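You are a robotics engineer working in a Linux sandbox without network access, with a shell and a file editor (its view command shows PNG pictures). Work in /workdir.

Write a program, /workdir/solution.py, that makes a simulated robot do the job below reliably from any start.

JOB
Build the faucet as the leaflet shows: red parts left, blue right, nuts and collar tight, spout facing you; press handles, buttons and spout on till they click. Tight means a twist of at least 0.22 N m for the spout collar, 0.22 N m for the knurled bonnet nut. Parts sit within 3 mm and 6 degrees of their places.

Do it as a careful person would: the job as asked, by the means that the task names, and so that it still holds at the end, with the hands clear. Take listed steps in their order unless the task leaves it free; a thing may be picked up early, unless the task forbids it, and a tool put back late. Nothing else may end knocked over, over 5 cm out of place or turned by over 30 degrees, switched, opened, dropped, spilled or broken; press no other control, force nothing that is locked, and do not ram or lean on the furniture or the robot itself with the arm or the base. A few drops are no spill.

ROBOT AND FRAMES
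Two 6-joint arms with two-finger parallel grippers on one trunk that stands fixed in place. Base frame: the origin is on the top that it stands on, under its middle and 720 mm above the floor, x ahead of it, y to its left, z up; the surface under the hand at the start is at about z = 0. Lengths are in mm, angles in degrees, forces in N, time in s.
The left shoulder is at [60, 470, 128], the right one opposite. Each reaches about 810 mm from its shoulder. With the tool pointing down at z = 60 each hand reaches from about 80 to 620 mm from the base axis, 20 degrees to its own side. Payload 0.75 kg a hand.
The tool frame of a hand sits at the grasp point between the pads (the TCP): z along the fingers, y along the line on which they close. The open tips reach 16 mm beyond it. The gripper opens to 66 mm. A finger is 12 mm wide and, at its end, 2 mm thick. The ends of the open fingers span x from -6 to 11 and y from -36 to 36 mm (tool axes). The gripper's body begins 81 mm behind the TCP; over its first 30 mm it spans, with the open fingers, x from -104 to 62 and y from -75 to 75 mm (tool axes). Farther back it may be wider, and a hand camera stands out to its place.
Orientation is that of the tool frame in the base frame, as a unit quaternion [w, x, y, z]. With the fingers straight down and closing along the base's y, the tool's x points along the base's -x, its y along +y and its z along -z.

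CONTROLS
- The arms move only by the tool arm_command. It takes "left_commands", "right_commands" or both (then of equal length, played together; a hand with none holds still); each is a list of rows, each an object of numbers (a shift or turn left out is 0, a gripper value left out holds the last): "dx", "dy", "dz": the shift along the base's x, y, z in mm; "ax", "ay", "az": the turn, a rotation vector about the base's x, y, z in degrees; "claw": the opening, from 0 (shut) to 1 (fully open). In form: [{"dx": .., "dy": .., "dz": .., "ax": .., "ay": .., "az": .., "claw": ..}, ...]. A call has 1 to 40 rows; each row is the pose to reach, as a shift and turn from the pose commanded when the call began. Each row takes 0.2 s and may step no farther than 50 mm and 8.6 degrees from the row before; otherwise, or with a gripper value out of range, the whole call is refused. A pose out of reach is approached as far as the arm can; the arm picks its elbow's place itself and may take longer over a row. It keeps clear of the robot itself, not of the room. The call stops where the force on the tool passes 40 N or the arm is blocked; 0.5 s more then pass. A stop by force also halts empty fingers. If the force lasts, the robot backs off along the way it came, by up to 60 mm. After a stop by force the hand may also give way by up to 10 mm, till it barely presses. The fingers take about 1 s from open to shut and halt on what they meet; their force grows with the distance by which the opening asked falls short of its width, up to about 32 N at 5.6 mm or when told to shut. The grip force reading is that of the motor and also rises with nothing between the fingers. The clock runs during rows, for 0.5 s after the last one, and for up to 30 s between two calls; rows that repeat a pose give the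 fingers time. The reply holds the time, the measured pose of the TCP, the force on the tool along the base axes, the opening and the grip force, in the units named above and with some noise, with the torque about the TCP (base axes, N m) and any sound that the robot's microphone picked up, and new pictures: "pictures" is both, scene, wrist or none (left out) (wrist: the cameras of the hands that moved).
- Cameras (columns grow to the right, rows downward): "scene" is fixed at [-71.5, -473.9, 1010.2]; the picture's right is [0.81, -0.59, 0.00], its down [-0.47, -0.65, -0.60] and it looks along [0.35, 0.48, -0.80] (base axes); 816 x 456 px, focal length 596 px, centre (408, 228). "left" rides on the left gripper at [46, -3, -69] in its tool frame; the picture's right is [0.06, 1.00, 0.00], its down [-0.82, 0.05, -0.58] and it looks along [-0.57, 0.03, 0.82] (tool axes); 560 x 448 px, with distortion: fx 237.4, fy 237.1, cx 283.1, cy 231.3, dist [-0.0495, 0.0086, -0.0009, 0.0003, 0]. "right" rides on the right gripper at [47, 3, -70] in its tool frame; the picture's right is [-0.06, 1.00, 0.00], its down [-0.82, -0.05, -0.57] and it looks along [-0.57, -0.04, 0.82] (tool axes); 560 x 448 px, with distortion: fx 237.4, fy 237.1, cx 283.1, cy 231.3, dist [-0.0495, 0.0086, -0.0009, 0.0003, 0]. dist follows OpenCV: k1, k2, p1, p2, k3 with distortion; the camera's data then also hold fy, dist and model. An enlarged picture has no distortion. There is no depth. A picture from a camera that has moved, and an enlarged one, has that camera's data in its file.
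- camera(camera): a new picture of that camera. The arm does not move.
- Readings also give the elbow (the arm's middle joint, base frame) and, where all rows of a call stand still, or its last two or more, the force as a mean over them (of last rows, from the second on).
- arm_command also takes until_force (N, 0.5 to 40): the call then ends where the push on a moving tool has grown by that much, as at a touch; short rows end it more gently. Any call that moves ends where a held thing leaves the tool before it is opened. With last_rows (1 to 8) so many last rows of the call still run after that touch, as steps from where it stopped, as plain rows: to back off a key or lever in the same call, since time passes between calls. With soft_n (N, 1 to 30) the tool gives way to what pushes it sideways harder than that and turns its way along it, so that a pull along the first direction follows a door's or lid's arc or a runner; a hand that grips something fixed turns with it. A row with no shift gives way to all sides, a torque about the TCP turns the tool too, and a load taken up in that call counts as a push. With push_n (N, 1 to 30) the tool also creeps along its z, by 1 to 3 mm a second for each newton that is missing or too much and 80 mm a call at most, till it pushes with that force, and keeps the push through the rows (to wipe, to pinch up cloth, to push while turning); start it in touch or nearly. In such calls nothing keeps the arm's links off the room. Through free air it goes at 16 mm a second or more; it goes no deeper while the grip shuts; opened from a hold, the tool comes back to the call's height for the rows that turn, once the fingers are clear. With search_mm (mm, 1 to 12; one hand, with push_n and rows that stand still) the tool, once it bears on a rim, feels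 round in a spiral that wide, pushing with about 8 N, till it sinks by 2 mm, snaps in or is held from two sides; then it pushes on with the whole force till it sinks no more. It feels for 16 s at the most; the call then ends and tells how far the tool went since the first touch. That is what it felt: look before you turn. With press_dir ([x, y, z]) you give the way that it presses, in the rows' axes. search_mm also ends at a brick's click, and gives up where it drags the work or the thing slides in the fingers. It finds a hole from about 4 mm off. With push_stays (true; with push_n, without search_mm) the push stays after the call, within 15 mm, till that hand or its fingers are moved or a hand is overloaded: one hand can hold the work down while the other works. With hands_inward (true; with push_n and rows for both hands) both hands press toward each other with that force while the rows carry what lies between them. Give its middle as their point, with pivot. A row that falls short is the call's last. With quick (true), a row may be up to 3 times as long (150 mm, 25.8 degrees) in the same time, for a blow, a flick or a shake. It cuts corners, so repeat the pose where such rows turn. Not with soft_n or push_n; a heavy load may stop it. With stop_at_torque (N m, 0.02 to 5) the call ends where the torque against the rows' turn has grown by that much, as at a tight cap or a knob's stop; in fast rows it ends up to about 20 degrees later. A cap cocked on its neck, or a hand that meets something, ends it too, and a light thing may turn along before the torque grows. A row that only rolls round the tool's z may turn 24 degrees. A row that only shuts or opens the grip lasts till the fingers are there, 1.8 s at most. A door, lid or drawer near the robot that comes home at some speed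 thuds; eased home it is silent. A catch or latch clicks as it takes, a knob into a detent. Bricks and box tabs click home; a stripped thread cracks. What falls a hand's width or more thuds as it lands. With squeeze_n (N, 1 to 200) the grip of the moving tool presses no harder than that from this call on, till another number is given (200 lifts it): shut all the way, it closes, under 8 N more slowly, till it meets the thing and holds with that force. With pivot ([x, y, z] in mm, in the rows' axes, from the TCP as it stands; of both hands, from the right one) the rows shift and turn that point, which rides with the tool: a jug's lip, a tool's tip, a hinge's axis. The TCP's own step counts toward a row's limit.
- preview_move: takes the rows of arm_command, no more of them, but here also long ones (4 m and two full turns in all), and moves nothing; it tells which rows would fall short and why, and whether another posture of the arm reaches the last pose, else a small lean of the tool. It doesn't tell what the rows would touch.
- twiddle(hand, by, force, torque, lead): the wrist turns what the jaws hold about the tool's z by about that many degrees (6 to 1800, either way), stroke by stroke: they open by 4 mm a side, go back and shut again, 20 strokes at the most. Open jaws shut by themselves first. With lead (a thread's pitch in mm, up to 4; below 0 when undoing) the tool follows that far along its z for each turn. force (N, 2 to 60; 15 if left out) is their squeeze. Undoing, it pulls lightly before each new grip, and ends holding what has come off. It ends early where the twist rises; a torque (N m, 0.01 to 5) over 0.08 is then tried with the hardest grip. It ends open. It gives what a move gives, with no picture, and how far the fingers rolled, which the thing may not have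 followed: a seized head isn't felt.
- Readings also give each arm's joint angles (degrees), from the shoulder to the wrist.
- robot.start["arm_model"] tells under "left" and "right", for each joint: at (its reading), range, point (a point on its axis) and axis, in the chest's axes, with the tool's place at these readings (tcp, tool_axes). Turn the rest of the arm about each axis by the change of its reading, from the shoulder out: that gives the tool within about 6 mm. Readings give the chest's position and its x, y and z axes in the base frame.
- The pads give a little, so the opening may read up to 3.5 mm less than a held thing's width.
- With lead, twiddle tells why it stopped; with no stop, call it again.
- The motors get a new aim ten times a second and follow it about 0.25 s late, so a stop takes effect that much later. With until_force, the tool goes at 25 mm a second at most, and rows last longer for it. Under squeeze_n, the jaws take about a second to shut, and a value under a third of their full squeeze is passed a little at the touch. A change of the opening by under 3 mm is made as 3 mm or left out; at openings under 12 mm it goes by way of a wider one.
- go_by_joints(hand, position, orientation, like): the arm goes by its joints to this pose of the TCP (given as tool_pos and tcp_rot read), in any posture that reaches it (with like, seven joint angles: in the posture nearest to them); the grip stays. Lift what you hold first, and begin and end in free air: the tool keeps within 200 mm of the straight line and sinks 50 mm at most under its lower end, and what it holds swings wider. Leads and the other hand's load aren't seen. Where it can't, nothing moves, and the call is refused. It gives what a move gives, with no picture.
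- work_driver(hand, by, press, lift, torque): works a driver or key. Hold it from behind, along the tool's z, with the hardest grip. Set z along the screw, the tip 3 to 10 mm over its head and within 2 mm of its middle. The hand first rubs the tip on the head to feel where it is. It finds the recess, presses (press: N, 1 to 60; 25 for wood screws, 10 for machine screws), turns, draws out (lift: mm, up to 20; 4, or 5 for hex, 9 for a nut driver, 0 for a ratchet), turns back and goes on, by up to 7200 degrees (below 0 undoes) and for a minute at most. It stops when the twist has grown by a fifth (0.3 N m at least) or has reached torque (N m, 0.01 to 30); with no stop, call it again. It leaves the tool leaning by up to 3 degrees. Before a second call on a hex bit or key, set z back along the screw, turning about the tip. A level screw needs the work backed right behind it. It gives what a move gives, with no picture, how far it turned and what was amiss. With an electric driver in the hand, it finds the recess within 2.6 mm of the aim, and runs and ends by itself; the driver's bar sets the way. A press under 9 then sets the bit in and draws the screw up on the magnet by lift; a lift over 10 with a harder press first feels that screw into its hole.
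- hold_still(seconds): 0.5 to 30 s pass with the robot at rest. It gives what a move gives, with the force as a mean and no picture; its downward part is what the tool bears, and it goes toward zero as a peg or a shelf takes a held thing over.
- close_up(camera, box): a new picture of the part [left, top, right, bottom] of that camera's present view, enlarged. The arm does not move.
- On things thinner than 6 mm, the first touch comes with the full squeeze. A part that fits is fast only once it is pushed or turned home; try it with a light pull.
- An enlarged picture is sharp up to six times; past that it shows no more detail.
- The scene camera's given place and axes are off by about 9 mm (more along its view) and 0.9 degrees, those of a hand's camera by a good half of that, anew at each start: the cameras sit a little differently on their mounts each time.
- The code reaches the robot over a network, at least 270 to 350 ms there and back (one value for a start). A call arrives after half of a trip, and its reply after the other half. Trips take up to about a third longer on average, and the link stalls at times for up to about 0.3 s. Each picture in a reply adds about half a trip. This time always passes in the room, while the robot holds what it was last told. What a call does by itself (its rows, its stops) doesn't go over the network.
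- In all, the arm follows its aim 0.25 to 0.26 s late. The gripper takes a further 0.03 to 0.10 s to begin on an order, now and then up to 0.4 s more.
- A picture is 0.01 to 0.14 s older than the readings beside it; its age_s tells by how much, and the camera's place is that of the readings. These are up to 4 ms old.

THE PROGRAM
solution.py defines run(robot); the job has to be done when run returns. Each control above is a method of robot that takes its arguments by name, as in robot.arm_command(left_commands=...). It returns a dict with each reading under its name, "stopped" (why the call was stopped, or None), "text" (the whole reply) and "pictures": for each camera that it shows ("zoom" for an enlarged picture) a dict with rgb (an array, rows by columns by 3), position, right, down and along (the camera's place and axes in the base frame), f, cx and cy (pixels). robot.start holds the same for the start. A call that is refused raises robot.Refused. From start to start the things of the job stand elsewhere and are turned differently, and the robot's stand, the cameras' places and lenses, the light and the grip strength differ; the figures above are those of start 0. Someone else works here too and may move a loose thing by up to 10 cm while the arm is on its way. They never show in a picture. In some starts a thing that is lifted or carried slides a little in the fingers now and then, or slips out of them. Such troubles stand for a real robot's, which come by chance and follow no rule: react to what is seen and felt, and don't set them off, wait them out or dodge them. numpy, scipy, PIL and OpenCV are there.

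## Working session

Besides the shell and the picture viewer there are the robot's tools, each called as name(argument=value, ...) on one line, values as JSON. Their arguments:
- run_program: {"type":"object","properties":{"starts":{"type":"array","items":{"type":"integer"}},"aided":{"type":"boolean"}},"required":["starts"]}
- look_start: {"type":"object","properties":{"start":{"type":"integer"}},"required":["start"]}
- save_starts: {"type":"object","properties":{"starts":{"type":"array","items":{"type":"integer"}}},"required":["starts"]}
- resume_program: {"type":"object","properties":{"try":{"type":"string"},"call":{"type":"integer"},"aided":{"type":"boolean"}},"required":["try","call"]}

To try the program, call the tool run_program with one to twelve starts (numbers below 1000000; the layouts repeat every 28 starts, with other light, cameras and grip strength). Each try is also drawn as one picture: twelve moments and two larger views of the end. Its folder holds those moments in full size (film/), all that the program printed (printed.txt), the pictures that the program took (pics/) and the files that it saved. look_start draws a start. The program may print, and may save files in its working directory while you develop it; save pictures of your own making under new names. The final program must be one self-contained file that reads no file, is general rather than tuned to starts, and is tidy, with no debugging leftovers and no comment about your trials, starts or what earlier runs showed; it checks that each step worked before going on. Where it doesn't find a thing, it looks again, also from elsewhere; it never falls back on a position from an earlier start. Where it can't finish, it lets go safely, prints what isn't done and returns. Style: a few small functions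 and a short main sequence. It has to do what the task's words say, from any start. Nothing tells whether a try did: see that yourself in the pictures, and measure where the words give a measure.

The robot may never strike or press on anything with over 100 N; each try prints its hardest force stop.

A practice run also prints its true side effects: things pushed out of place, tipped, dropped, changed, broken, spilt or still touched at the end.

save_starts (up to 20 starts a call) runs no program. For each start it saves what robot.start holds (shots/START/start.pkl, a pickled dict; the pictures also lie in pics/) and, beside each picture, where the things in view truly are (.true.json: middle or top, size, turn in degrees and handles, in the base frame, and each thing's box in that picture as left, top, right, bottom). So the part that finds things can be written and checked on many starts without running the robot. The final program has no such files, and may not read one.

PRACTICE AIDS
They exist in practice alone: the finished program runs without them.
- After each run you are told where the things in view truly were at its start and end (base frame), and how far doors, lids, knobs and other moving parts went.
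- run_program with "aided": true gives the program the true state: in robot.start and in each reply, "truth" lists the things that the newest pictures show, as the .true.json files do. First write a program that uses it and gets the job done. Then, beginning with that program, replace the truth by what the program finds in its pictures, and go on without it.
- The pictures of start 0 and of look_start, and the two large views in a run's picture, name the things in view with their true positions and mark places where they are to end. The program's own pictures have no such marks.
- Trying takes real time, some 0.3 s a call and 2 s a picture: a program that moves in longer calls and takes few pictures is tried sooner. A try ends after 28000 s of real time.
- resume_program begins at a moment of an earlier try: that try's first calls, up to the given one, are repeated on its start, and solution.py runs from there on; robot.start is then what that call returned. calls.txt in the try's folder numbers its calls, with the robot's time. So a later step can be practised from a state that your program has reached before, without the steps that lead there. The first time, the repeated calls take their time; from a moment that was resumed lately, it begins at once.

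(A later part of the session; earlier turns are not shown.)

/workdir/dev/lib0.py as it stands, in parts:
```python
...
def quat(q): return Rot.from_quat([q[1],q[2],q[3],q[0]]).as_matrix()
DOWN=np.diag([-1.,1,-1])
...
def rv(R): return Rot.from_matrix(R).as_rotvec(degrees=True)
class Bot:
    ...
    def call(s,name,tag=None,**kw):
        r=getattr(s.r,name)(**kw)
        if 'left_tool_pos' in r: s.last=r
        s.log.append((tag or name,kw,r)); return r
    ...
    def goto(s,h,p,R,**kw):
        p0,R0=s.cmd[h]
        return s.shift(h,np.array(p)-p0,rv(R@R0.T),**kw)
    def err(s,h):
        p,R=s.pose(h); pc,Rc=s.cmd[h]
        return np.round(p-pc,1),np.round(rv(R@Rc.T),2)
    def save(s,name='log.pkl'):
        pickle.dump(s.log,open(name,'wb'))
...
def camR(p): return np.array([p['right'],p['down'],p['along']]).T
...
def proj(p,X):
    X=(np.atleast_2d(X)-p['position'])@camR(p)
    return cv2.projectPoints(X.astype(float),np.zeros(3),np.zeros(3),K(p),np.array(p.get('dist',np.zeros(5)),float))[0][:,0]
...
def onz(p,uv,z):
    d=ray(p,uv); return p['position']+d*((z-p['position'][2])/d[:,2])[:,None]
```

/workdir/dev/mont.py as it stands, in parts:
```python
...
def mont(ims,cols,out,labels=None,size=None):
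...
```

View /workdir/out/a.jpg

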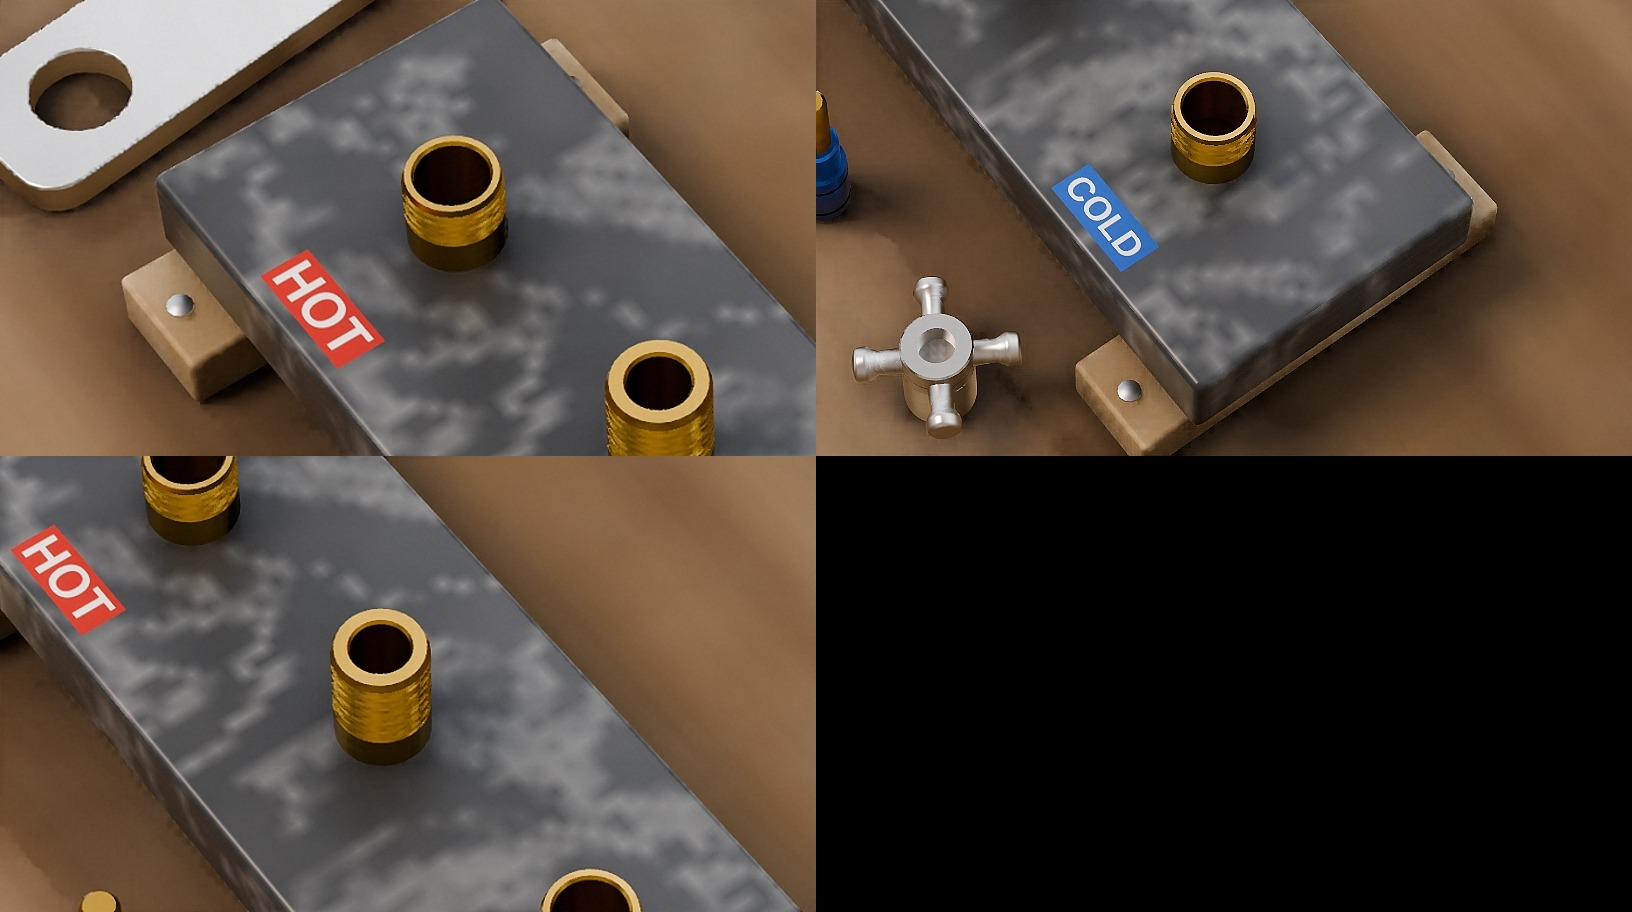

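View /workdir/out/b.jpg

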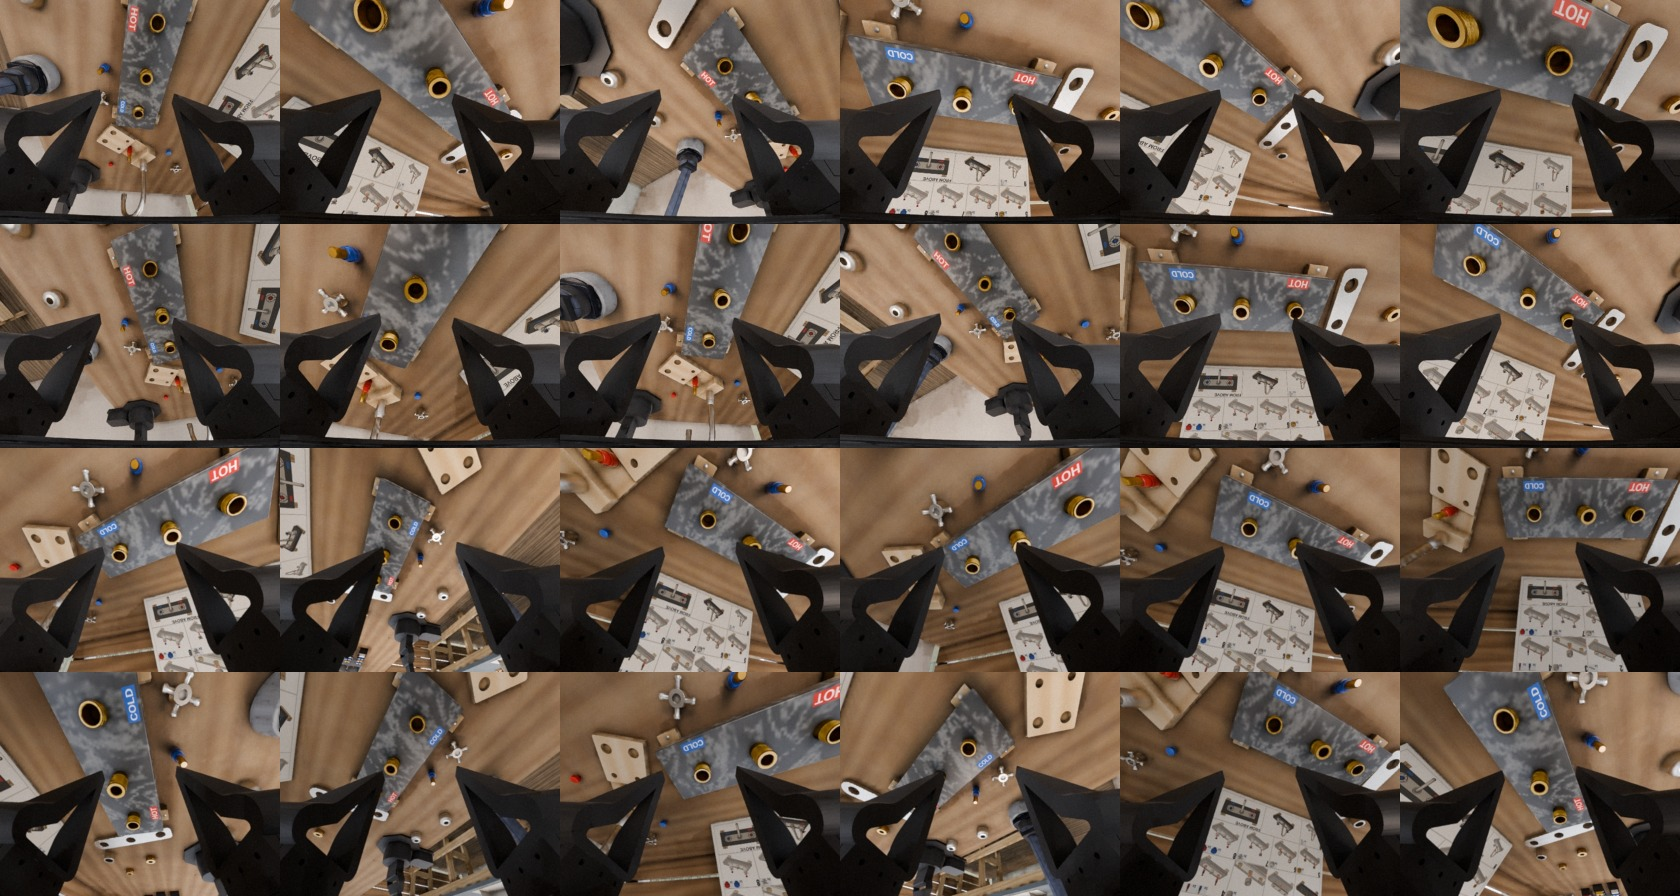

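```bash
cd /workdir; python3 - <<'EOF'
import sys; sys.path.insert(0,'dev')
from lib0 import *
np.set_printoptions(precision=1,suppress=True)
L=pickle.load(open('runs/006_start0/log.pkl','rb'))
P=[r['pictures']['zoom'] for t,k,r in L[1:5]]
H=40
print('corners',onz(P[0],[(210,78),(333,12),(607,308),(470,398)],H))
print('hot',onz(P[1],[(261,277),(306,249),(384,341),(338,368)],H))
print('cold',onz(P[2],[(1051-816,186),(1088-816,164),(1159-816,247),(1121-816,271)],H))
for z in (66,70,74):
  print(z,'sh',onz(P[1],[(453,173)],z),onz(P[2],[(1213-816,104)],z),onz(P[3],[(380,648-456)],z+14))
print(onz(P[1],[(455,230)],H),onz(P[2],[(1211-816,150)],H),onz(P[3],[(381,726-456)],H))
print(onz(P[1],[(412,173),(494,173),(405,173),(501,173)],70))
print(onz(P[3],[(348,192),(413,192),(334,192),(427,192)],84))
EOF
```

```text
corners [[ 226.9  229.8   40. ]
 [ 342.9  229.1   40. ]
 [ 347.6 -111.6   40. ]
 [ 227.4 -110.2   40. ]]
hot [[232.2 180.3  40. ]
 [248.  181.2  40. ]
 [248.4 140.7  40. ]
 [232.8 140.5  40. ]]
cold [[234.6 -20.3  40. ]
 [250.  -20.7  40. ]
 [250.6 -61.2  40. ]
 [234.7 -60.9  40. ]]
66 sh [[287.7 161.8  66. ]] [[289.7 -38.9  66. ]] [[287.8  60.4  80. ]]
70 sh [[286.2 159.1  70. ]] [[288.1 -40.8  70. ]] [[286.3  58.1  84. ]]
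74 sh [[284.6 156.4  74. ]] [[286.6 -42.6  74. ]] [[284.7  55.8  88. ]]
[[286.5 161.6  40. ]] [[287.9 -41.3  40. ]] [[287.1  60.   40. ]]
[[276.8 165.9  70. ]
 [295.6 152.3  70. ]
 [275.2 167.1  70. ]
 [297.2 151.1  70. ]]
[[278.8  63.5  84. ]
 [294.   52.5  84. ]
 [275.5  65.9  84. ]
 [297.3  50.1  84. ]]
```

```bash
cd /workdir; cat > dev/ba0.py <<'EOF'
import sys; sys.path.insert(0,'/workdir/dev')
from lib0 import *; from mont import mont
from scipy.optimize import least_squares
from scipy.ndimage import map_coordinates, gaussian_filter1d
np.set_printoptions(precision=2,suppress=True,linewidth=170)
G0=dict(sp=101,hs=27,hc=41,rs=11.3,rc=9,lx=-46,ly=100,lw=8,ll=20,W=60,Ln=170,ros=13.3,roc=13.3)
def circ(c,r,n,sgn=1):
    a=np.arange(n)*2*np.pi/n; u=np.c_[np.cos(a),np.sin(a),0*a]
    return np.array(c)+r*u,u*sgn
def rect(cx,cy,a,b,step,m=2):
    P=[];N=[]
    for s in(1,-1):
        t=np.linspace(-1,1,step[1])*(b-m); P.append(np.c_[cx+s*a+0*t,cy+t,0*t]); N.append(np.tile([s,0,0],(len(t),1)))
        t=np.linspace(-1,1,step[0])*(a-m); P.append(np.c_[cx+t,cy+s*b+0*t,0*t]); N.append(np.tile([0,s,0],(len(t),1)))
    return np.vstack(P),np.vstack(N)
def model(g):
    # points, outward normal, channel (value is higher INSIDE, i.e. against the normal)
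    C=[]
    C.append((*rect(g['lx'],g['ly'],g['lw'],g['ll'],(6,14)),0))
    C.append((*rect(g['lx'],-g['ly'],g['lw'],g['ll'],(6,14)),1))
    for y,h,r,ro in((g['sp'],g['hs'],g['rs'],g['ros']),(0,g['hc'],g['rc'],g['roc']),(-g['sp'],g['hs'],g['rs'],g['ros'])):
        C.append((*circ([0,y,h],r,32,-1),2))
    C.append((*rect(0,0,g['W'],g['Ln'],(14,36),6),3))
    return np.vstack([c[0] for c in C]),np.vstack([c[1] for c in C]).astype(float),np.concatenate([[c[2]]*len(c[0]) for c in C])
CH=np.array([[1,-.5,-.5],[-1,0,1],[.5,.5,0],[-1,0,1]])
def pr(p,R,t,X):
    Y=(X-t)@R; x=Y[:,:2]/np.maximum(Y[:,2:],1)
    if 'dist' in p:
        k=p['dist']; r2=np.minimum((x**2).sum(1,keepdims=True),4)
        x=x*(1+k[0]*r2+k[1]*r2*r2)+np.c_[2*k[2]*x[:,0]*x[:,1]+k[3]*(r2[:,0]+2*x[:,0]**2),k[2]*(r2[:,0]+2*x[:,1]**2)+2*k[3]*x[:,0]*x[:,1]]
    return x*[p['f'],p.get('fy',p['f'])]+[p['cx'],p['cy']]
def measure(p,R,t,g,rng,mask):
    P,N,ch=model(g); u=pr(p,R,t,P)
    T=np.cross([0,0,1],N); tt=pr(p,R,t,P+T*.1)-u; n=np.c_[tt[:,1],-tt[:,0]]; n/=np.linalg.norm(n,axis=1,keepdims=True)+1e-9
    n*=np.sign(((pr(p,R,t,P+N*.1)-u)*n).sum(1))[:,None]
    s=np.arange(-rng-2,rng+2.01,.5); xy=u[:,None]+n[:,None]*s[None,:,None]
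    im=p['rgb'].astype(np.float32); xf=xy.astype(np.float32)
    v=(cv2.remap(im,xf[...,0],xf[...,1],cv2.INTER_LINEAR)*CH[ch][:,None]).sum(2)
    ok=cv2.remap(mask,xf[...,0],xf[...,1],cv2.INTER_NEAREST).min(1)>0
    d=-gaussian_filter1d(v,1.6,axis=1,order=1)*2
    i=np.argmax(d[:,4:-4]*(1-.3*(s[4:-4]/rng)**2),1)+4; a=np.arange(len(i))
    y0,y1,y2=d[a,i-1],d[a,i],d[a,i+1]
    off=s[i]+.5*np.clip(.5*(y0-y2)/np.minimum(y0-2*y1+y2,-1e-6),-1,1)
    ok&=y1>np.array([10,10,12,4])[ch]
    ok&=~((ch==3)&(((t-P)*N).sum(1)>-5))
    return u+n*off[:,None],n,ok
def pose(x,R0,t0): return Rot.from_rotvec(x[:3],degrees=True).as_matrix()@R0,t0+x[3:6]
def fit(p,R,t,g,mask,rngs=(12,8,5,3,2)):
    P=model(g)[0]
    for rng in rngs:
        m,n,ok=measure(p,R,t,g,rng,mask)
        if ok.sum()<20: return R,t,0,9
        f=lambda x:np.r_[((pr(p,*pose(x,R,t),P[ok])-m[ok])*n[ok]).sum(1),x[:3]*.1,x[3:]*.03]
        r=least_squares(f,np.zeros(6),loss='cauchy',f_scale=rng/4); R,t=pose(r.x,R,t)
    return R,t,(abs(r.fun[:-6])<.7).sum(),np.median(abs(r.fun[:-6]))
def coarse(p,R,t,g,mask):
    P,N,ch=model(g); best=None
    im=cv2.GaussianBlur(p['rgb'].astype(np.float32),(0,0),2)
    gr=[np.dstack([cv2.Sobel(im@c.astype(np.float32),-1,1,0),cv2.Sobel(im@c.astype(np.float32),-1,0,1)])*(mask>0)[...,None] for c in CH]
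    gr=np.array(gr); C=[]
    for a in np.arange(-7,7.1,.6):
      for b in np.arange(-7,7.1,.6):
        for c in (-3,0,3):
          R1=R@Rot.from_rotvec([a,b,c],degrees=True).as_matrix(); u=pr(p,R1,t,P); n=pr(p,R1,t,P+N*.1)-u; n/=np.linalg.norm(n,axis=1,keepdims=True)+1e-9
          x=np.clip(np.round(u).astype(int),0,[559,447])
          C.append((np.clip(-(gr[ch,x[:,1],x[:,0]]*n).sum(1),0,60).sum(),R1))
    C.sort(key=lambda c:-c[0])
    return C[0][1],t
def handmask(pics):
    m=np.median([p['rgb'].max(2) for p in pics],0)>70
    m=cv2.erode(m.astype(np.uint8),np.ones((7,7))); m[:2]=0;m[-2:]=0;m[:,:2]=0;m[:,-2:]=0
    return m
def draw(p,R,t,g):
    im=p['rgb'].copy()
    for u in pr(p,R,t,model(g)[0]):
        if abs(u).max()<2000: cv2.circle(im,tuple(int(x) for x in np.round(u*16)),12,(0,255,0),-1,cv2.LINE_AA,4)
    return im
if __name__=='__main__':
    L=pickle.load(open('runs/006_start0/log.pkl','rb')); c=np.array([287.,60,40]); out=[]
    for h in('left','right'):
        rs=[r for t,k,r in L if t=='cal_'+h]; mask=handmask([r['pictures'][h] for r in rs])
        for r in rs:
            p=r['pictures'][h]; R0,t0=camR(p),p['position']-c
            R,t=coarse(p,R0,t0,G0,mask); R,t,n,e=fit(p,R,t,G0,mask)
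            out.append(dict(h=h,r=r,p=p,R=R,t=t,n=n,e=e,mask=mask))
            print(h,n,round(e,2),rv(R@R0.T),t-t0)
    pickle.dump(out,open('out/ba0.pkl','wb'))
    mont([draw(o['p'],o['R'],o['t'],G0) for o in out[::8]],3,'out/a.jpg')
EOF
time python3 dev/ba0.py | awk 'NR%2==0'
```

```text
left 120 0.33 [ 2.04 -1.61  0.19] [11.22  3.46  7.12]
left 130 0.34 [ 2.11 -0.85  0.26] [-0.82 -0.04  4.07]
left 140 0.43 [ 2.42 -0.43  0.97] [10.51  4.41  7.02]
left 185 0.35 [ 2.44 -1.32  0.78] [6.9  6.31 7.92]
left 125 0.34 [ 2.57 -1.73  0.15] [-1.16  3.78  2.14]
left 131 0.25 [ 1.89 -2.05  1.19] [0.75 5.51 5.71]
left 175 0.35 [ 2.75 -1.56  0.4 ] [-1.54  1.66  2.91]
left 95 0.41 [ 2.5  -0.89 -0.16] [-1.09  3.11  4.55]
left 154 0.33 [ 2.96 -0.79  0.58] [ 1.01 -0.17  3.29]
left 134 0.23 [ 2.34 -1.73  0.78] [5.53 6.48 6.39]
left 90 0.29 [ 2.57 -1.16  0.58] [6.71 5.86 7.65]
left 133 0.28 [ 2.43 -1.84  0.7 ] [2.33 5.01 5.69]
left 138 0.32 [ 2.49 -1.73  0.46] [3.23 6.65 5.09]
left 180 0.32 [ 1.96 -0.68  1.22] [12.26  2.41  7.11]
left 157 0.4 [ 2.55 -1.39  0.13] [10.79  4.91  7.92]
left 158 0.31 [ 1.95 -0.29  0.98] [13.1   4.51  6.68]
left 164 0.31 [ 2.67 -1.5   0.57] [-2.03  0.86  2.34]
left 128 0.34 [ 2.73 -1.49  0.56] [-1.8   0.34  3.1 ]
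right 133 0.37 [ 0.01 -2.23 -1.17] [-12.48   1.57  -3.14]
right 106 0.4 [-0.87 -1.2  -1.41] [-0.52 -3.43  2.25]
right 154 0.44 [-0.37 -1.37 -1.23] [ 0.75 -7.35 -0.41]
right 188 0.4 [-0.21 -1.43 -1.52] [ 2.34 -4.4   0.77]
right 135 0.37 [-0.06 -2.52 -1.3 ] [-9.55  8.43 -5.4 ]
right 121 0.48 [ 0.41 -1.34 -0.98] [-5.4  -9.52 -2.56]
right 132 0.33 [-0.17 -2.28 -1.19] [-11.3    2.31  -3.68]
right 188 0.33 [-0.21 -2.   -1.52] [-11.05   5.37  -2.65]
right 104 0.33 [-0.38 -1.04 -1.31] [-5.08 -4.34 -1.99]
right 95 0.39 [ 0.16 -1.26 -1.41] [ 2.38 -7.63 -0.73]
right 157 0.37 [-0.08 -1.32 -1.42] [ 0.14 -6.64  0.08]
right 156 0.35 [-0.52 -1.83 -1.34] [-8.65  5.69 -2.04]
right 150 0.53 [-0.25 -1.37 -1.29] [-1.29 -6.81  0.18]
right 117 0.34 [ 0.13 -0.89 -1.15] [ 4.38 -7.65 -1.01]
right 141 0.39 [-0.16 -1.35 -1.02] [-0.68 -8.94 -0.86]
right 104 0.35 [ 0.17 -1.13 -1.41] [-6.14 -4.95 -2.29]
right 156 0.38 [ 0.18 -1.85 -1.09] [-8.74 -5.45 -1.69]
right 119 0.38 [-0.28 -1.59 -1.26] [-10.82   0.92  -3.04]
real	0m31.599s
user	0m30.819s
sys	0m0.923s
```

```bash
cd /workdir; cat > dev/ba1.py <<'EOF'
from ba0 import *
from scipy.sparse import lil_matrix
O=[o for o in pickle.load(open('out/ba0.pkl','rb')) if o['n']>70]
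keys=['hs','hc','rs','rc','lx','ly','lw','ll','W','Ln']; g=dict(G0); g['sp']=100
for it in range(3):
    M=[measure(o['p'],o['R'],o['t'],g,3 if it==0 else 2,o['mask']) for o in O]
    def f(x):
        gg=dict(g); gg.update(zip(keys,x[:len(keys)])); P=model(gg)[0]; x=x[len(keys):].reshape(-1,6)
        return np.concatenate([((pr(o['p'],*pose(xi,o['R'],o['t']),P[ok])-m[ok])*n[ok]).sum(1) for o,xi,(m,n,ok) in zip(O,x,M)])
    S=lil_matrix((sum(m[2].sum() for m in M),len(keys)+6*len(O))); S[:,:len(keys)]=1; a=0
    for i,m in enumerate(M): k=m[2].sum(); S[a:a+k,len(keys)+6*i:len(keys)+6*i+6]=1; a+=k
    r=least_squares(f,np.r_[[g[k] for k in keys],np.zeros(6*len(O))],jac_sparsity=S,loss='cauchy',f_scale=.4,x_scale='jac',max_nfev=30)
    g.update(zip(keys,r.x))
    for o,xi in zip(O,r.x[len(keys):].reshape(-1,6)): o['R'],o['t']=pose(xi,o['R'],o['t'])
    print({k:round(float(v),2) for k,v in g.items()},np.median(abs(r.fun)))
ch=np.concatenate([model(g)[2][m[2]] for m in M]); print([np.median(abs(r.fun[ch==c])) for c in range(4)])
for o,m in zip(O,M): o['m']=m
pickle.dump((g,O),open('out/ba1.pkl','wb'))
EOF
time python3 dev/ba1.py
cat > dev/kin0.py <<'EOF'
from ba0 import *
g,O=pickle.load(open('out/ba1.pkl','rb'))
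L=pickle.load(open('runs/006_start0/log.pkl','rb')); AM=L[0][2]['arm_model']
J=[0,1,3,4,5,6]
def fk(m,q,full=False):
    R=np.eye(3); t=np.zeros(3); ax=[];pt=[]
    for j,a in zip(J,q):
        w=np.array(m['axis'][j]); w/=np.linalg.norm(w); c=np.array(m['point'][j])+[0,0,128]
        ax.append(R@w); pt.append(R@c+t)
        Q=Rot.from_rotvec(w*(a-m['at'][j]),degrees=True).as_matrix(); t=t+R@(c-Q@c); R=R@Q
    p=R@(np.array(m['tcp'])+[0,0,128])+t; Rt=R@np.array(m['tool_axes']).T
    return (p,Rt,np.array(ax),np.array(pt)) if full else (p,Rt)
if __name__=='__main__':
  for h in('left','right'):
    E=[]
    for o in O:
        if o['h']!=h: continue
        r=o['r']; q=np.array(r[h+'_joint angles'])[J]; p,R=fk(AM[h],q); p0,R0=np.array(r[h+'_tool_pos']),quat(r[h+'_tcp_rot'])
        E.append(np.r_[p-p0,rv(R@R0.T),R0.T@(o['p']['position']-p0),rv(R0.T@camR(o['p']))])
    print(np.mean(E,0),'\n',np.std(E,0))
EOF
python3 dev/kin0.py
```

```text
{'sp': 100.0, 'hs': 27.09, 'hc': 39.83, 'rs': 10.78, 'rc': 8.84, 'lx': -46.02, 'ly': 100.31, 'lw': 8.35, 'll': 20.39, 'W': 59.69, 'Ln': 169.54, 'ros': 13.3, 'roc': 13.3} 0.23848152185559263
{'sp': 100.0, 'hs': 26.9, 'hc': 39.65, 'rs': 10.79, 'rc': 8.84, 'lx': -45.96, 'ly': 100.19, 'lw': 8.34, 'll': 20.36, 'W': 59.57, 'Ln': 169.31, 'ros': 13.3, 'roc': 13.3} 0.23216937102065163
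{'sp': 100.0, 'hs': 26.76, 'hc': 39.5, 'rs': 10.79, 'rc': 8.83, 'lx': -45.92, 'ly': 100.11, 'lw': 8.33, 'll': 20.35, 'W': 59.49, 'Ln': 169.17, 'ros': 13.3, 'roc': 13.3} 0.2290722427089017
[np.float64(0.2260886671593053), np.float64(0.18158301645506414), np.float64(0.2737684382445644), np.float64(0.20851377557445228)]
[  0.05   0.01  -0.04   0.02   0.    -0.02  46.36  -2.68 -68.55 -28.06 -26.44  83.66] 
 [0.23 0.16 0.25 0.06 0.05 0.06 0.21 0.24 0.12 0.06 0.06 0.04]
[  0.04   0.08  -0.07  -0.    -0.01   0.02  46.56   2.9  -70.07 -26.87 -28.53  90.22] 
 [0.26 0.2  0.3  0.07 0.06 0.05 0.56 1.06 0.18 0.06 0.05 0.04]
real	0m16.651s
user	0m25.067s
sys	0m0.346s
```

```bash
cd /workdir; cat > dev/kin1.py <<'EOF'
from kin0 import *
def ik(m,p,R,q):
    for _ in range(4):
        p1,R1,ax,pt=fk(m,q,True)
        Jm=np.c_[np.cross(ax,p1-pt)*np.pi/180,ax].T
        q=q+np.linalg.solve(Jm,np.r_[p-p1,rv(R@R1.T)])
    return q
def grav(m,q):
    p,R,ax,pt=fk(m,q,True); ms=[(.5*(pt[1]+pt[2]),.8,2),(.5*(pt[2]+pt[4]),.75,3),(p-110*R[:,2],.8,6)]
    return np.array([sum(np.cross(c-pt[j],[0,0,-9.8e-3*w])@ax[j] for c,w,k in ms if j<k) for j in range(6)])
D={}
for h in('left','right'):
    d=[]
    for o in O:
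        if o['h']!=h: continue
        r=o['r']; q=np.array(r[h+'_joint angles'])[J]; p0,R0=np.array(r[h+'_tool_pos']),quat(r[h+'_tcp_rot'])
        d.append((o,q,p0,R0))
    Rc=Rot.from_matrix([R0.T@camR(o['p']) for o,q,p0,R0 in d]).mean().as_matrix(); tc=np.mean([R0.T@(o['p']['position']-p0) for o,q,p0,R0 in d],0)
    for i in range(0,len(d),5): o,q,p0,R0=d[i]; print(h,q,R0.T@(o['p']['position']-p0)-tc,(o['p']['position']-p0)-R0@tc)
    D[h]=(Rc,tc,[(o,ik(AM[h],p0,camR(o['p'])@Rc.T,q)) for o,q,p0,R0 in d])
def solve(use,show=False):
    def un(x): return x[:4],x[4:].reshape(2,-1)
    def f(x,pose_err=False):
        s,A=un(x); res=[]; Rs=Rz(s[3]); c=np.array([287.,60,40])+s[:3]
        for a,h in zip(A,D):
            Rc,tc,d=D[h]
            for o,q in d:
                t=grav(AM[h],q)
                dq=a[:6]+('grav' in use)*a[12:18]*t+('scale' in use)*a[18:24]*(q-np.array([0,20,60,0,90,0]))/57.3+('sgn' in use)*a[24:30]*np.tanh(t/.05)
                p,R=fk(AM[h],q+dq); p=p+('base' in use)*a[30:33]
                R1=Rs.T@R@Rot.from_rotvec(a[6:9],degrees=True).as_matrix()@Rc; t1=Rs.T@(p+R@(tc+a[9:12])-c)
                if pose_err: res.append(np.r_[R1@(o['R'].T@(-o['t']))+t1,rv(R1@o['R'].T)]); continue
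                m,n,ok=o['m']; res.append(((pr(o['p'],R1,t1,P[ok])-m[ok])*n[ok]).sum(1))
        return np.array(res) if pose_err else np.r_[np.concatenate(res),x*.05]
    P=model(g)[0]
    r=least_squares(f,np.zeros(4+66),loss='soft_l1',f_scale=.5,max_nfev=12)
    s,A=un(r.x); E=f(r.x,True)
    print(use,'med',np.median(abs(r.fun)),'slab',s,'\n rms',np.sqrt((E**2).mean(0)),'mad',np.median(abs(E),0))
    for a in A: print('  off',a[:6],'cam',a[6:12],*[(k,a[i:j]) for k,i,j in(('grav',12,18),('scale',18,24),('sgn',24,30),('base',30,33)) if k in use])
    return E
if __name__=='__main__':
    for use in ([],['grav'],['grav','base','scale','sgn']): E=solve(use)
EOF
time python3 dev/kin1.py
```

```text
left [ 63.4  18.1  59.2   0.2 103.  -20. ] [-0.14 -0.19  0.21] [-0.17 -0.16 -0.21]
left [ 46.2  27.9  45.    4.5 118.1 -34.5] [ 0.12 -0.28  0.11] [-0.31  0.09 -0.05]
left [ 79.   27.1  53.5 -15.6  97.4  20.3] [0.54 0.38 0.1 ] [ 0.04  0.66 -0.08]
left [56.8 15.9 75.2 -0.1 89.2 16.7] [ 0.13 -0.18  0.07] [-0.21 -0.05 -0.07]
left [61.8 27.1 65.4  0.2 87.7 -3. ] [ 0.22 -0.19  0.17] [-0.27  0.11 -0.17]
left [ 61.   26.2  47.5   7.5 103.7  -8.2] [-0.11  0.16 -0.04] [ 0.19 -0.04  0.03]
left [ 53.7  17.   59.8   0.8 104.3 -66.7] [-0.07 -0.59 -0.05] [-0.54  0.24  0.06]
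right [ 69.6  39.7  38.   -0.8 103.4  90.8] [ 1.16  0.99 -0.19] [-0.72  1.35  0.16]
right [ 59.3  29.2  49.9   6.7  99.6 -70.2] [-0.04 -1.14  0.18] [ 0.83  0.79 -0.2 ]
right [ 72.5  27.3  50.    0.9 104.6 -56.9] [-0.23 -1.17 -0.11] [0.76 0.92 0.06]
right [ 63.5  32.4  40.7  -0.7 107.6  58.6] [0.33 1.25 0.13] [-0.44  1.22 -0.16]
right [ 62.5  20.6  55.3   9.9 105.5 -96.3] [ 0.48 -1.82 -0.11] [1.05 1.57 0.02]
right [ 64.7  30.   55.1   0.8  95.5 -51.7] [-0.39 -1.    0.03] [ 0.72  0.79 -0.05]
right [ 58.8  29.5  48.1  -0.5 102.9  29.5] [-0.35  0.81  0.06] [-0.09  0.87 -0.07]
right [67.4 12.9 85.7  4.7 68.6 46.9] [0.16 0.93 0.4 ] [-0.45  0.9  -0.2 ]
[] med 0.6998058160918057 slab [-0.05  0.68 -0.16  0.15] 
 rms [1.09 1.22 0.98 0.64 1.03 0.13] mad [0.45 0.71 0.64 0.51 0.77 0.08]
  off [-0.18  0.   -0.47 -1.88  1.32  0.01] cam [-0.97  0.52 -0.46  1.81  0.47 -1.2 ]
  off [ 0.59 -0.16  0.69 -1.31 -1.24  1.02] cam [-0.42  1.14  0.47  2.3   0.82 -0.57]
['grav'] med 0.31199483410406736 slab [-4.46  3.13  8.16  0.5 ] 
 rms [0.3  0.24 0.46 0.2  0.5  0.07] mad [0.18 0.13 0.26 0.11 0.32 0.05]
  off [ 0.08  0.55  0.   -1.85  1.72  1.17] cam [ -0.31  -0.38   0.11   5.83   3.67 -12.98] ('grav', array([-0.  , -0.04, -0.06,  0.14,  0.34, -0.85]))
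  off [ 0.89  1.12 -0.4  -1.06 -0.65  1.39] cam [ -0.07  -0.09   0.14   7.75   2.36 -10.76] ('grav', array([ 0.  , -0.05,  0.01, -0.51, -0.1 , -0.72]))
['grav', 'base', 'scale', 'sgn'] med 0.32386947417061607 slab [-3.09  1.55 -1.18  0.42] 
 rms [0.3  0.27 0.71 0.33 0.53 0.08] mad [0.14 0.16 0.43 0.21 0.43 0.05]
  off [ 0.31  0.21 -0.73 -1.82  1.85 -0.72] cam [-0.12 -0.57 -1.79  6.74  2.73 -3.18] ('grav', array([-0.  ,  0.03,  0.31,  0.87,  2.53, -0.  ])) ('scale', array([-0.14, -0.52,  0.05, -0.96,  0.12,  0.02])) ('sgn', array([ 0.  ,  0.21, -0.73,  0.06,  0.02, -0.03])) ('base', array([ 2.18, -1.56,  1.46]))
  off [ 0.9   0.47  0.1  -1.04 -0.41  1.56] cam [-0.01 -0.41 -0.03  9.21  2.55 -1.01] ('grav', array([-0.  , -0.03, -0.19,  0.62,  2.06,  0.  ])) ('scale', array([-0.11,  0.25,  0.24, -0.69,  0.13,  0.06])) ('sgn', array([0.  , 0.47, 0.1 , 0.02, 0.02, 0.01])) ('base', array([ 0.91,  0.  , -0.29]))
real	2m19.772s
user	2m26.425s
sys	0m0.475s
```

```bash
cd /workdir; cat > dev/kin2.py <<'EOF'
from kin0 import *
def ik(m,p,R,q):
    for _ in range(4):
        p1,R1,ax,pt=fk(m,q,True)
        Jm=np.c_[np.cross(ax,p1-pt)*np.pi/180,ax].T
        q=q+np.linalg.solve(Jm,np.r_[p-p1,rv(R@R1.T)])
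    return q
def grav(m,q):
    p,R,ax,pt=fk(m,q,True); ms=[(.5*(pt[1]+pt[2]),.8,2),(.5*(pt[2]+pt[4]),.75,3),(p-110*R[:,2],.8,6)]
    return np.array([sum(np.cross(c-pt[j],[0,0,-9.8e-3*w])@ax[j] for c,w,k in ms if j<k) for j in range(6)])
P=model(g)[0]; rows=[]
D={}
for h in('left','right'):
    d=[]; prev=None
    for t,k,r in L:
        if h+'_joint angles' not in r: continue
        q=np.array(r[h+'_joint angles'])[J]
        for o in O:
            if o['h']==h and o['r']['time']==r['time']: d.append((o,q,np.array(r[h+'_tool_pos']),quat(r[h+'_tcp_rot']),np.sign(q-prev)))
        prev=q
    Rc=Rot.from_matrix([x[3].T@camR(x[0]['p']) for x in d]).mean().as_matrix(); tc=np.mean([x[3].T@(x[0]['p']['position']-x[2]) for x in d],0)
    D[h]=(Rc,tc,[])
    for o,q,p0,R0,sg in d:
        m,n,ok=o['m']; f=lambda x:((pr(o['p'],*pose(x,o['R'],o['t']),P[ok])-m[ok])*n[ok]).sum(1)
        r0=f(np.zeros(6)); Jc=np.array([(f(e*.01)-r0)/.01 for e in np.eye(6)]).T/np.sqrt(1+(r0/.4)**2)[:,None]
        W=np.linalg.cholesky(Jc.T@Jc).T/1.0
        q=ik(AM[h],p0,camR(o['p'])@Rc.T,q)
        D[h][2].append((o,q,W,grav(AM[h],q),sg,np.array(o['r'][h+'_moment']),np.array(o['r'][h+'_force'])))
def solve(use):
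    NB=42
    def un(x): return x[:4],x[4:].reshape(2,-1)
    def f(x,raw=False):
        s,A=un(x); res=[]; Rs=Rz(s[3]); c=np.array([287.,60,40])+s[:3]
        for a,h in zip(A,D):
            Rc,tc,d=D[h]
            for o,q,W,t,sg,_,_ in d:
                dq=a[:6]+('grav' in use)*a[12:18]*t+('scale' in use)*a[18:24]*(q-np.array([0,20,60,0,90,0]))/57.3+('sgn' in use)*a[24:30]*np.tanh(t/.05)+('dir' in use)*a[36:42]*sg
                p,R=fk(AM[h],q+dq); p=p+('base' in use)*a[30:33]
                R1=Rs.T@R@Rot.from_rotvec(a[6:9],degrees=True).as_matrix()@Rc; t1=Rs.T@(p+R@(tc+a[9:12])-c)
                e=np.r_[rv(R1@o['R'].T),t1-o['t']]
                res.append(np.r_[R1@(o['R'].T@(-o['t']))+t1,e[:3]] if raw else W@e)
        return np.array(res) if raw else np.r_[np.concatenate(res),x*pri]
    pri=np.r_[[.05,.05,.05,.1],np.tile(np.r_[[.4]*6,[1.5]*3,[.25]*3,[1.]*24],2)]
    x=np.zeros(4+2*NB)
    for it in range(3):
        r=f(x); Jx=np.array([(f(x+e*.01)-r)/.01 for e in np.eye(len(x))]).T if it<2 else Jx
        x=x-np.linalg.lstsq(Jx,r,rcond=None)[0]
    s,A=un(x); E=f(x,True)
    print(use,'chi',np.sqrt((f(x)**2).mean()),'slab',s,'\n rms',np.sqrt((E**2).mean(0)),'mad',np.median(abs(E),0))
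    for a in A: print('  off',a[:6],'cam',a[6:12],*[f'{k} {a[i:j]}' for k,i,j in(('grav',12,18),('scale',18,24),('sgn',24,30),('base',30,33),('dir',36,42)) if k in use])
    return E
if __name__=='__main__':
    for use in ([],['grav'],['grav','dir'],['grav','sgn'],['grav','base','scale','sgn','dir']): E=solve(use)
EOF
time python3 dev/kin2.py
```

```text
Traceback (most recent call last):
  File "/workdir/dev/kin2.py", line 53, in <module>
    for use in ([],['grav'],['grav','dir'],['grav','sgn'],['grav','base','scale','sgn','dir']): E=solve(use)
                                                                                                  ~~~~~^^^^^
  File "/workdir/dev/kin2.py", line 46, in solve
    r=f(x); Jx=np.array([(f(x+e*.01)-r)/.01 for e in np.eye(len(x))]).T if it<2 else Jx
  File "/workdir/dev/kin2.py", line 42, in f
    return np.array(res) if raw else np.r_[np.concatenate(res),x*pri]
                                                               ~^~~~
ValueError: operands could not be broadcast together with shapes (88,) (76,) 

real	0m1.570s
user	0m1.099s
sys	0m0.228s
```

```bash
cd /workdir; sed -i 's/\[1\.\]\*24/[1.]*30/' dev/kin2.py; time python3 dev/kin2.py
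```

```text
[] chi 1.4145663256839331 slab [-5.1   2.76  8.34  0.44] 
 rms [0.3  0.24 0.48 0.2  0.47 0.08] mad [0.17 0.15 0.29 0.12 0.28 0.05]
  off [ 0.16  0.28 -0.12 -1.84  1.65  0.92] cam [ -0.29  -0.36  -0.15   5.73   3.49 -13.47]
  off [ 0.95  0.45 -0.15 -1.07 -0.66  1.57] cam [-0.05 -0.08  0.07  7.68  2.36 -9.37]
['grav'] chi 1.3472465205469737 slab [-4.41  3.26  6.74  0.49] 
 rms [0.3  0.25 0.47 0.21 0.48 0.07] mad [0.17 0.14 0.26 0.12 0.31 0.04]
  off [ 0.07  0.56 -0.05 -1.85  1.73  0.89] cam [ -0.3   -0.38  -0.15   5.81   3.5  -11.63] grav [-0.   -0.04 -0.04  0.49  0.65 -0.  ]
  off [ 0.9   1.16 -0.13 -1.07 -0.7   1.49] cam [-0.06 -0.11  0.06  7.84  2.35 -9.53] grav [ 0.   -0.06 -0.06 -0.27  0.16 -0.  ]
['grav', 'dir'] chi 1.3173869317032436 slab [-4.25  3.11  6.17  0.47] 
 rms [0.28 0.25 0.47 0.21 0.48 0.07] mad [0.16 0.15 0.24 0.12 0.32 0.05]
  off [ 0.07  0.6  -0.19 -1.86  1.7   0.87] cam [ -0.29  -0.37  -0.15   5.78   3.52 -11.35] grav [ 0.   -0.04 -0.    0.52  0.69 -0.  ] dir [-0.01 -0.01 -0.   -0.    0.01  0.01]
  off [ 0.89  1.14 -0.06 -1.09 -0.72  1.48] cam [-0.06 -0.12  0.07  7.89  2.3  -8.97] grav [ 0.   -0.06 -0.07 -0.21  0.28 -0.  ] dir [-0.   -0.   -0.01 -0.01 -0.    0.02]
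['grav', 'sgn'] chi 1.3395530538315712 slab [-4.44  3.28  6.74  0.49] 
 rms [0.29 0.25 0.47 0.21 0.49 0.07] mad [0.17 0.16 0.27 0.12 0.31 0.05]
  off [ 0.08  0.49 -0.09 -1.86  1.75  0.9 ] cam [ -0.29  -0.38  -0.15   5.81   3.53 -11.57] grav [-0.   -0.04 -0.03  0.38  0.23 -0.  ] sgn [-0.    0.08 -0.02  0.02  0.05 -0.04]
  off [ 0.9   1.01 -0.15 -1.07 -0.69  1.49] cam [-0.05 -0.1   0.06  7.83  2.36 -9.54] grav [-0.   -0.06 -0.05 -0.03  0.08 -0.  ] sgn [-0.    0.16 -0.02 -0.03  0.01 -0.05]
['grav', 'base', 'scale', 'sgn', 'dir'] chi 1.1817847051935229 slab [-4.57  3.54  8.27  0.52] 
 rms [0.22 0.22 0.43 0.2  0.44 0.07] mad [0.11 0.13 0.21 0.12 0.3  0.04]
  off [-0.01 -0.05  0.22 -1.88  1.7   0.87] cam [ -0.29  -0.34  -0.15   5.59   3.56 -11.86] grav [-0.   -0.01 -0.01  0.19  0.31 -0.  ] scale [ 0.03  0.05 -0.06 -0.23  0.   -0.01] sgn [ 0.   -0.01  0.04  0.01  0.02 -0.02] base [ 0.02 -1.46  0.06] dir [-0.   -0.02 -0.01 -0.01  0.    0.  ]
  off [ 1.12  0.69 -0.01 -1.13 -0.54  1.46] cam [-0.07 -0.16  0.07  7.99  2.24 -9.32] grav [ 0.   -0.04 -0.06  0.2   0.03  0.  ] scale [-0.19  0.12  0.04  0.23 -0.1  -0.01] sgn [-0.    0.11 -0.    0.03 -0.01  0.01] base [-0.01  1.45 -0.08] dir [ 0.01 -0.   -0.01  0.   -0.01  0.04]
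real	0m24.112s
user	0m25.042s
sys	0m0.152s
```

```bash
cd /workdir; cat > dev/t1.py <<'EOF'
from ba0 import *
ims=[]
for s in range(0,12):
    d=pickle.load(open(f'shots/{s}/start.pkl','rb'))
    o=[]
    for h in('left','right'):
        p=d['pictures'][h]; p0,R0=np.array(d[h+'_tool_pos']),quat(d[h+'_tcp_rot'])
        o+=[R0.T@(p['position']-p0),R0.T@p['right'],R0.T@p['along']]
        im=cv2.resize(p['rgb'][150:290,160:400],None,fx=2,fy=2,interpolation=cv2.INTER_CUBIC)
        im=(255*(im/255.)**.6).astype(np.uint8)
        for u in proj(p,p0+np.array([[x,y,16] for x in(-6,11) for y in(-33,33)]+[[0,0,0]])@R0.T): cv2.circle(im,tuple(int(v) for v in (u-[160,150]+.5)*2),2,(0,255,0),-1)
        if s<6: ims.append(im)
    print(s,*[np.round(x,3 if i%3 else 1).tolist() for i,x in enumerate(o)])
mont(ims,4,'out/a.jpg',size=(420,245))
EOF
python3 dev/t1.py
```

```text
0 [46.2, -2.8, -68.6] [0.059, 0.998, -0.0] [-0.574, 0.034, 0.818] [46.7, 4.5, -70.1] [-0.061, 0.998, 0.001] [-0.574, -0.035, 0.818]
1 [46.8, -2.7, -70.2] [0.059, 0.998, -0.001] [-0.574, 0.035, 0.818] [45.9, 2.3, -70.3] [-0.061, 0.998, -0.0] [-0.573, -0.035, 0.819]
2 [47.4, -2.8, -70.2] [0.061, 0.998, -0.001] [-0.573, 0.036, 0.818] [47.4, 4.1, -69.8] [-0.059, 0.998, -0.0] [-0.574, -0.033, 0.818]
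3 [47.3, -2.2, -69.9] [0.057, 0.998, 0.0] [-0.573, 0.033, 0.819] [47.8, 4.6, -70.1] [-0.062, 0.998, -0.001] [-0.573, -0.035, 0.819]
4 [47.1, -2.5, -69.8] [0.06, 0.998, -0.001] [-0.572, 0.035, 0.82] [47.0, 4.5, -70.1] [-0.061, 0.998, -0.0] [-0.573, -0.035, 0.819]
5 [47.4, -2.4, -70.0] [0.06, 0.998, 0.0] [-0.574, 0.035, 0.818] [45.8, 3.3, -70.0] [-0.059, 0.998, -0.001] [-0.573, -0.034, 0.819]
6 [47.3, -2.5, -69.9] [0.061, 0.998, 0.001] [-0.572, 0.034, 0.819] [45.7, 2.1, -70.0] [-0.058, 0.998, 0.001] [-0.574, -0.034, 0.818]
7 [47.0, -2.8, -70.0] [0.06, 0.998, 0.001] [-0.574, 0.034, 0.818] [45.8, 1.4, -70.1] [-0.061, 0.998, -0.0] [-0.575, -0.035, 0.818]
8 [48.0, -3.3, -69.5] [0.06, 0.998, 0.002] [-0.572, 0.033, 0.819] [48.2, 2.0, -70.4] [-0.061, 0.998, 0.002] [-0.573, -0.037, 0.819]
9 [46.9, -2.6, -70.1] [0.059, 0.998, 0.002] [-0.573, 0.032, 0.819] [45.5, 2.7, -70.1] [-0.06, 0.998, -0.0] [-0.573, -0.035, 0.819]
10 [47.6, -2.7, -70.1] [0.061, 0.998, -0.0] [-0.574, 0.035, 0.818] [47.5, 4.2, -70.4] [-0.061, 0.998, 0.0] [-0.573, -0.035, 0.819]
11 [47.7, -2.9, -69.7] [0.06, 0.998, 0.001] [-0.575, 0.034, 0.818] [48.7, 2.8, -70.2] [-0.06, 0.998, 0.002] [-0.574, -0.036, 0.818]
```

View /workdir/out/a.jpg

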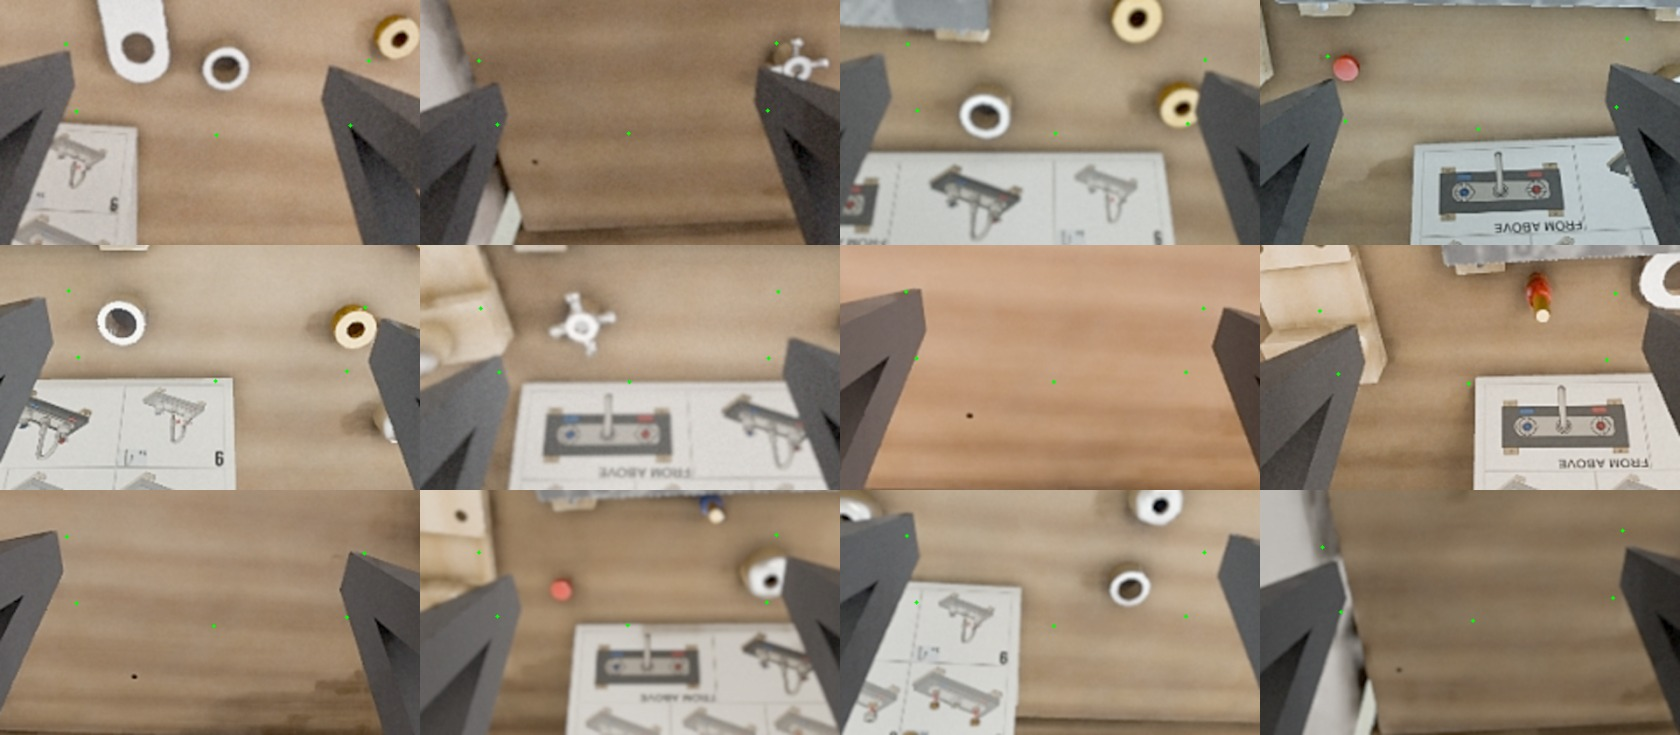

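```bash
cd /workdir; cat >> dev/lib0.py <<'EOF'
J=[0,1,3,4,5,6]
def fk(m,q,full=False):
    R=np.eye(3); t=np.zeros(3); ax=[];pt=[]
    for j,a in zip(J,q):
        w=np.array(m['axis'][j]); w/=np.linalg.norm(w); c=np.array(m['point'][j])+[0,0,128]
        ax.append(R@w); pt.append(R@c+t)
        Q=Rot.from_rotvec(w*(a-m['at'][j]),degrees=True).as_matrix(); t=t+R@(c-Q@c); R=R@Q
    p=R@(np.array(m['tcp'])+[0,0,128])+t; Rt=R@np.array(m['tool_axes']).T
    return (p,Rt,np.array(ax),np.array(pt)) if full else (p,Rt)
def jac(m,q):
    p1,R1,ax,pt=fk(m,q,True); return np.c_[np.cross(ax,p1-pt)*np.pi/180,ax].T
def ik(m,p,R,q):
    for _ in range(5):
        p1,R1=fk(m,q)
        q=q+np.linalg.solve(jac(m,q),np.r_[p-p1,rv(R@R1.T)])
    return q
EOF
cat > solution.py <<'EOF'
import sys,os,time
sys.path.insert(0,'/workdir/dev')
from lib0 import *
np.set_printoptions(precision=2,suppress=True,linewidth=170)
def run(robot):
    b=Bot(robot); h='left'; m=robot.start['arm_model'][h]; F=open('o.txt','w')
    def qs():
        q0=np.array(b.last[h+'_joint angles'])[J]
        return ik(m,*b.pose(h),q0),ik(m,*b.cmd[h],q0)
    def jm(seq,tag):
        qc=qs()[1]; p0,R0=b.cmd[h]; rows=[]
        for d in seq:
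            p,R=fk(m,qc+d); rows.append(dict(zip(('dx','dy','dz','ax','ay','az'),map(float,np.r_[p-p0,rv(R@R0.T)]))))
        r=b.call('arm_command',tag,left_commands=rows); b.cmd[h]=(p,R)
        q,qc=qs(); tau=jac(m,q).T@np.r_[np.array(r[h+'_force'])*1e-3*180/np.pi,r[h+'_moment']]
        print(tag,qc-q,'tau',tau,b.err(h)[0],file=F)
    for pos in ([300,30,290],[380,470,150]):
        b.goto(h,[300,300,330],DOWN); b.goto(h,pos,DOWN); print(qs(),file=F)
        z=np.zeros(6); one=np.ones(6)*[1,-1,1,1,1,1]
        for a,n in((3,1),(-3,1),(3,4),(-3,4),(3,10),(-3,10)):
            jm([a*one]*n,f'step {a} {n}')
        for i in range(2): jm([z]*10,'wait')
        for amp,n in((1.5,8),(1.5,8),(1.2,14),(1.2,14),(2,20),(2,20)):
            s=1 if amp else 0
            jm([one*3]*2 if i%2 else [one*-3]*2,' pre'); i+=1
            jm([one*amp*(1-k/n)*(-1)**k for k in range(n+1)],f'wiggle {amp} {n}')
        for amp,n in((1.2,8),(1.2,8)):
            jm([one*3]*2 if i%2 else [one*-3]*2,' pre'); i+=1
            jm([one*amp*(1-k/n)*(-1)**k for k in range(n+1) for _ in range(2)],f'wiggle2 {amp} {n}')
        for a in (.3,)*5+(-.3,)*8: jm([one*a]*3,f'small {a}')
    b.save()
EOF
```

```text
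(no output)
```

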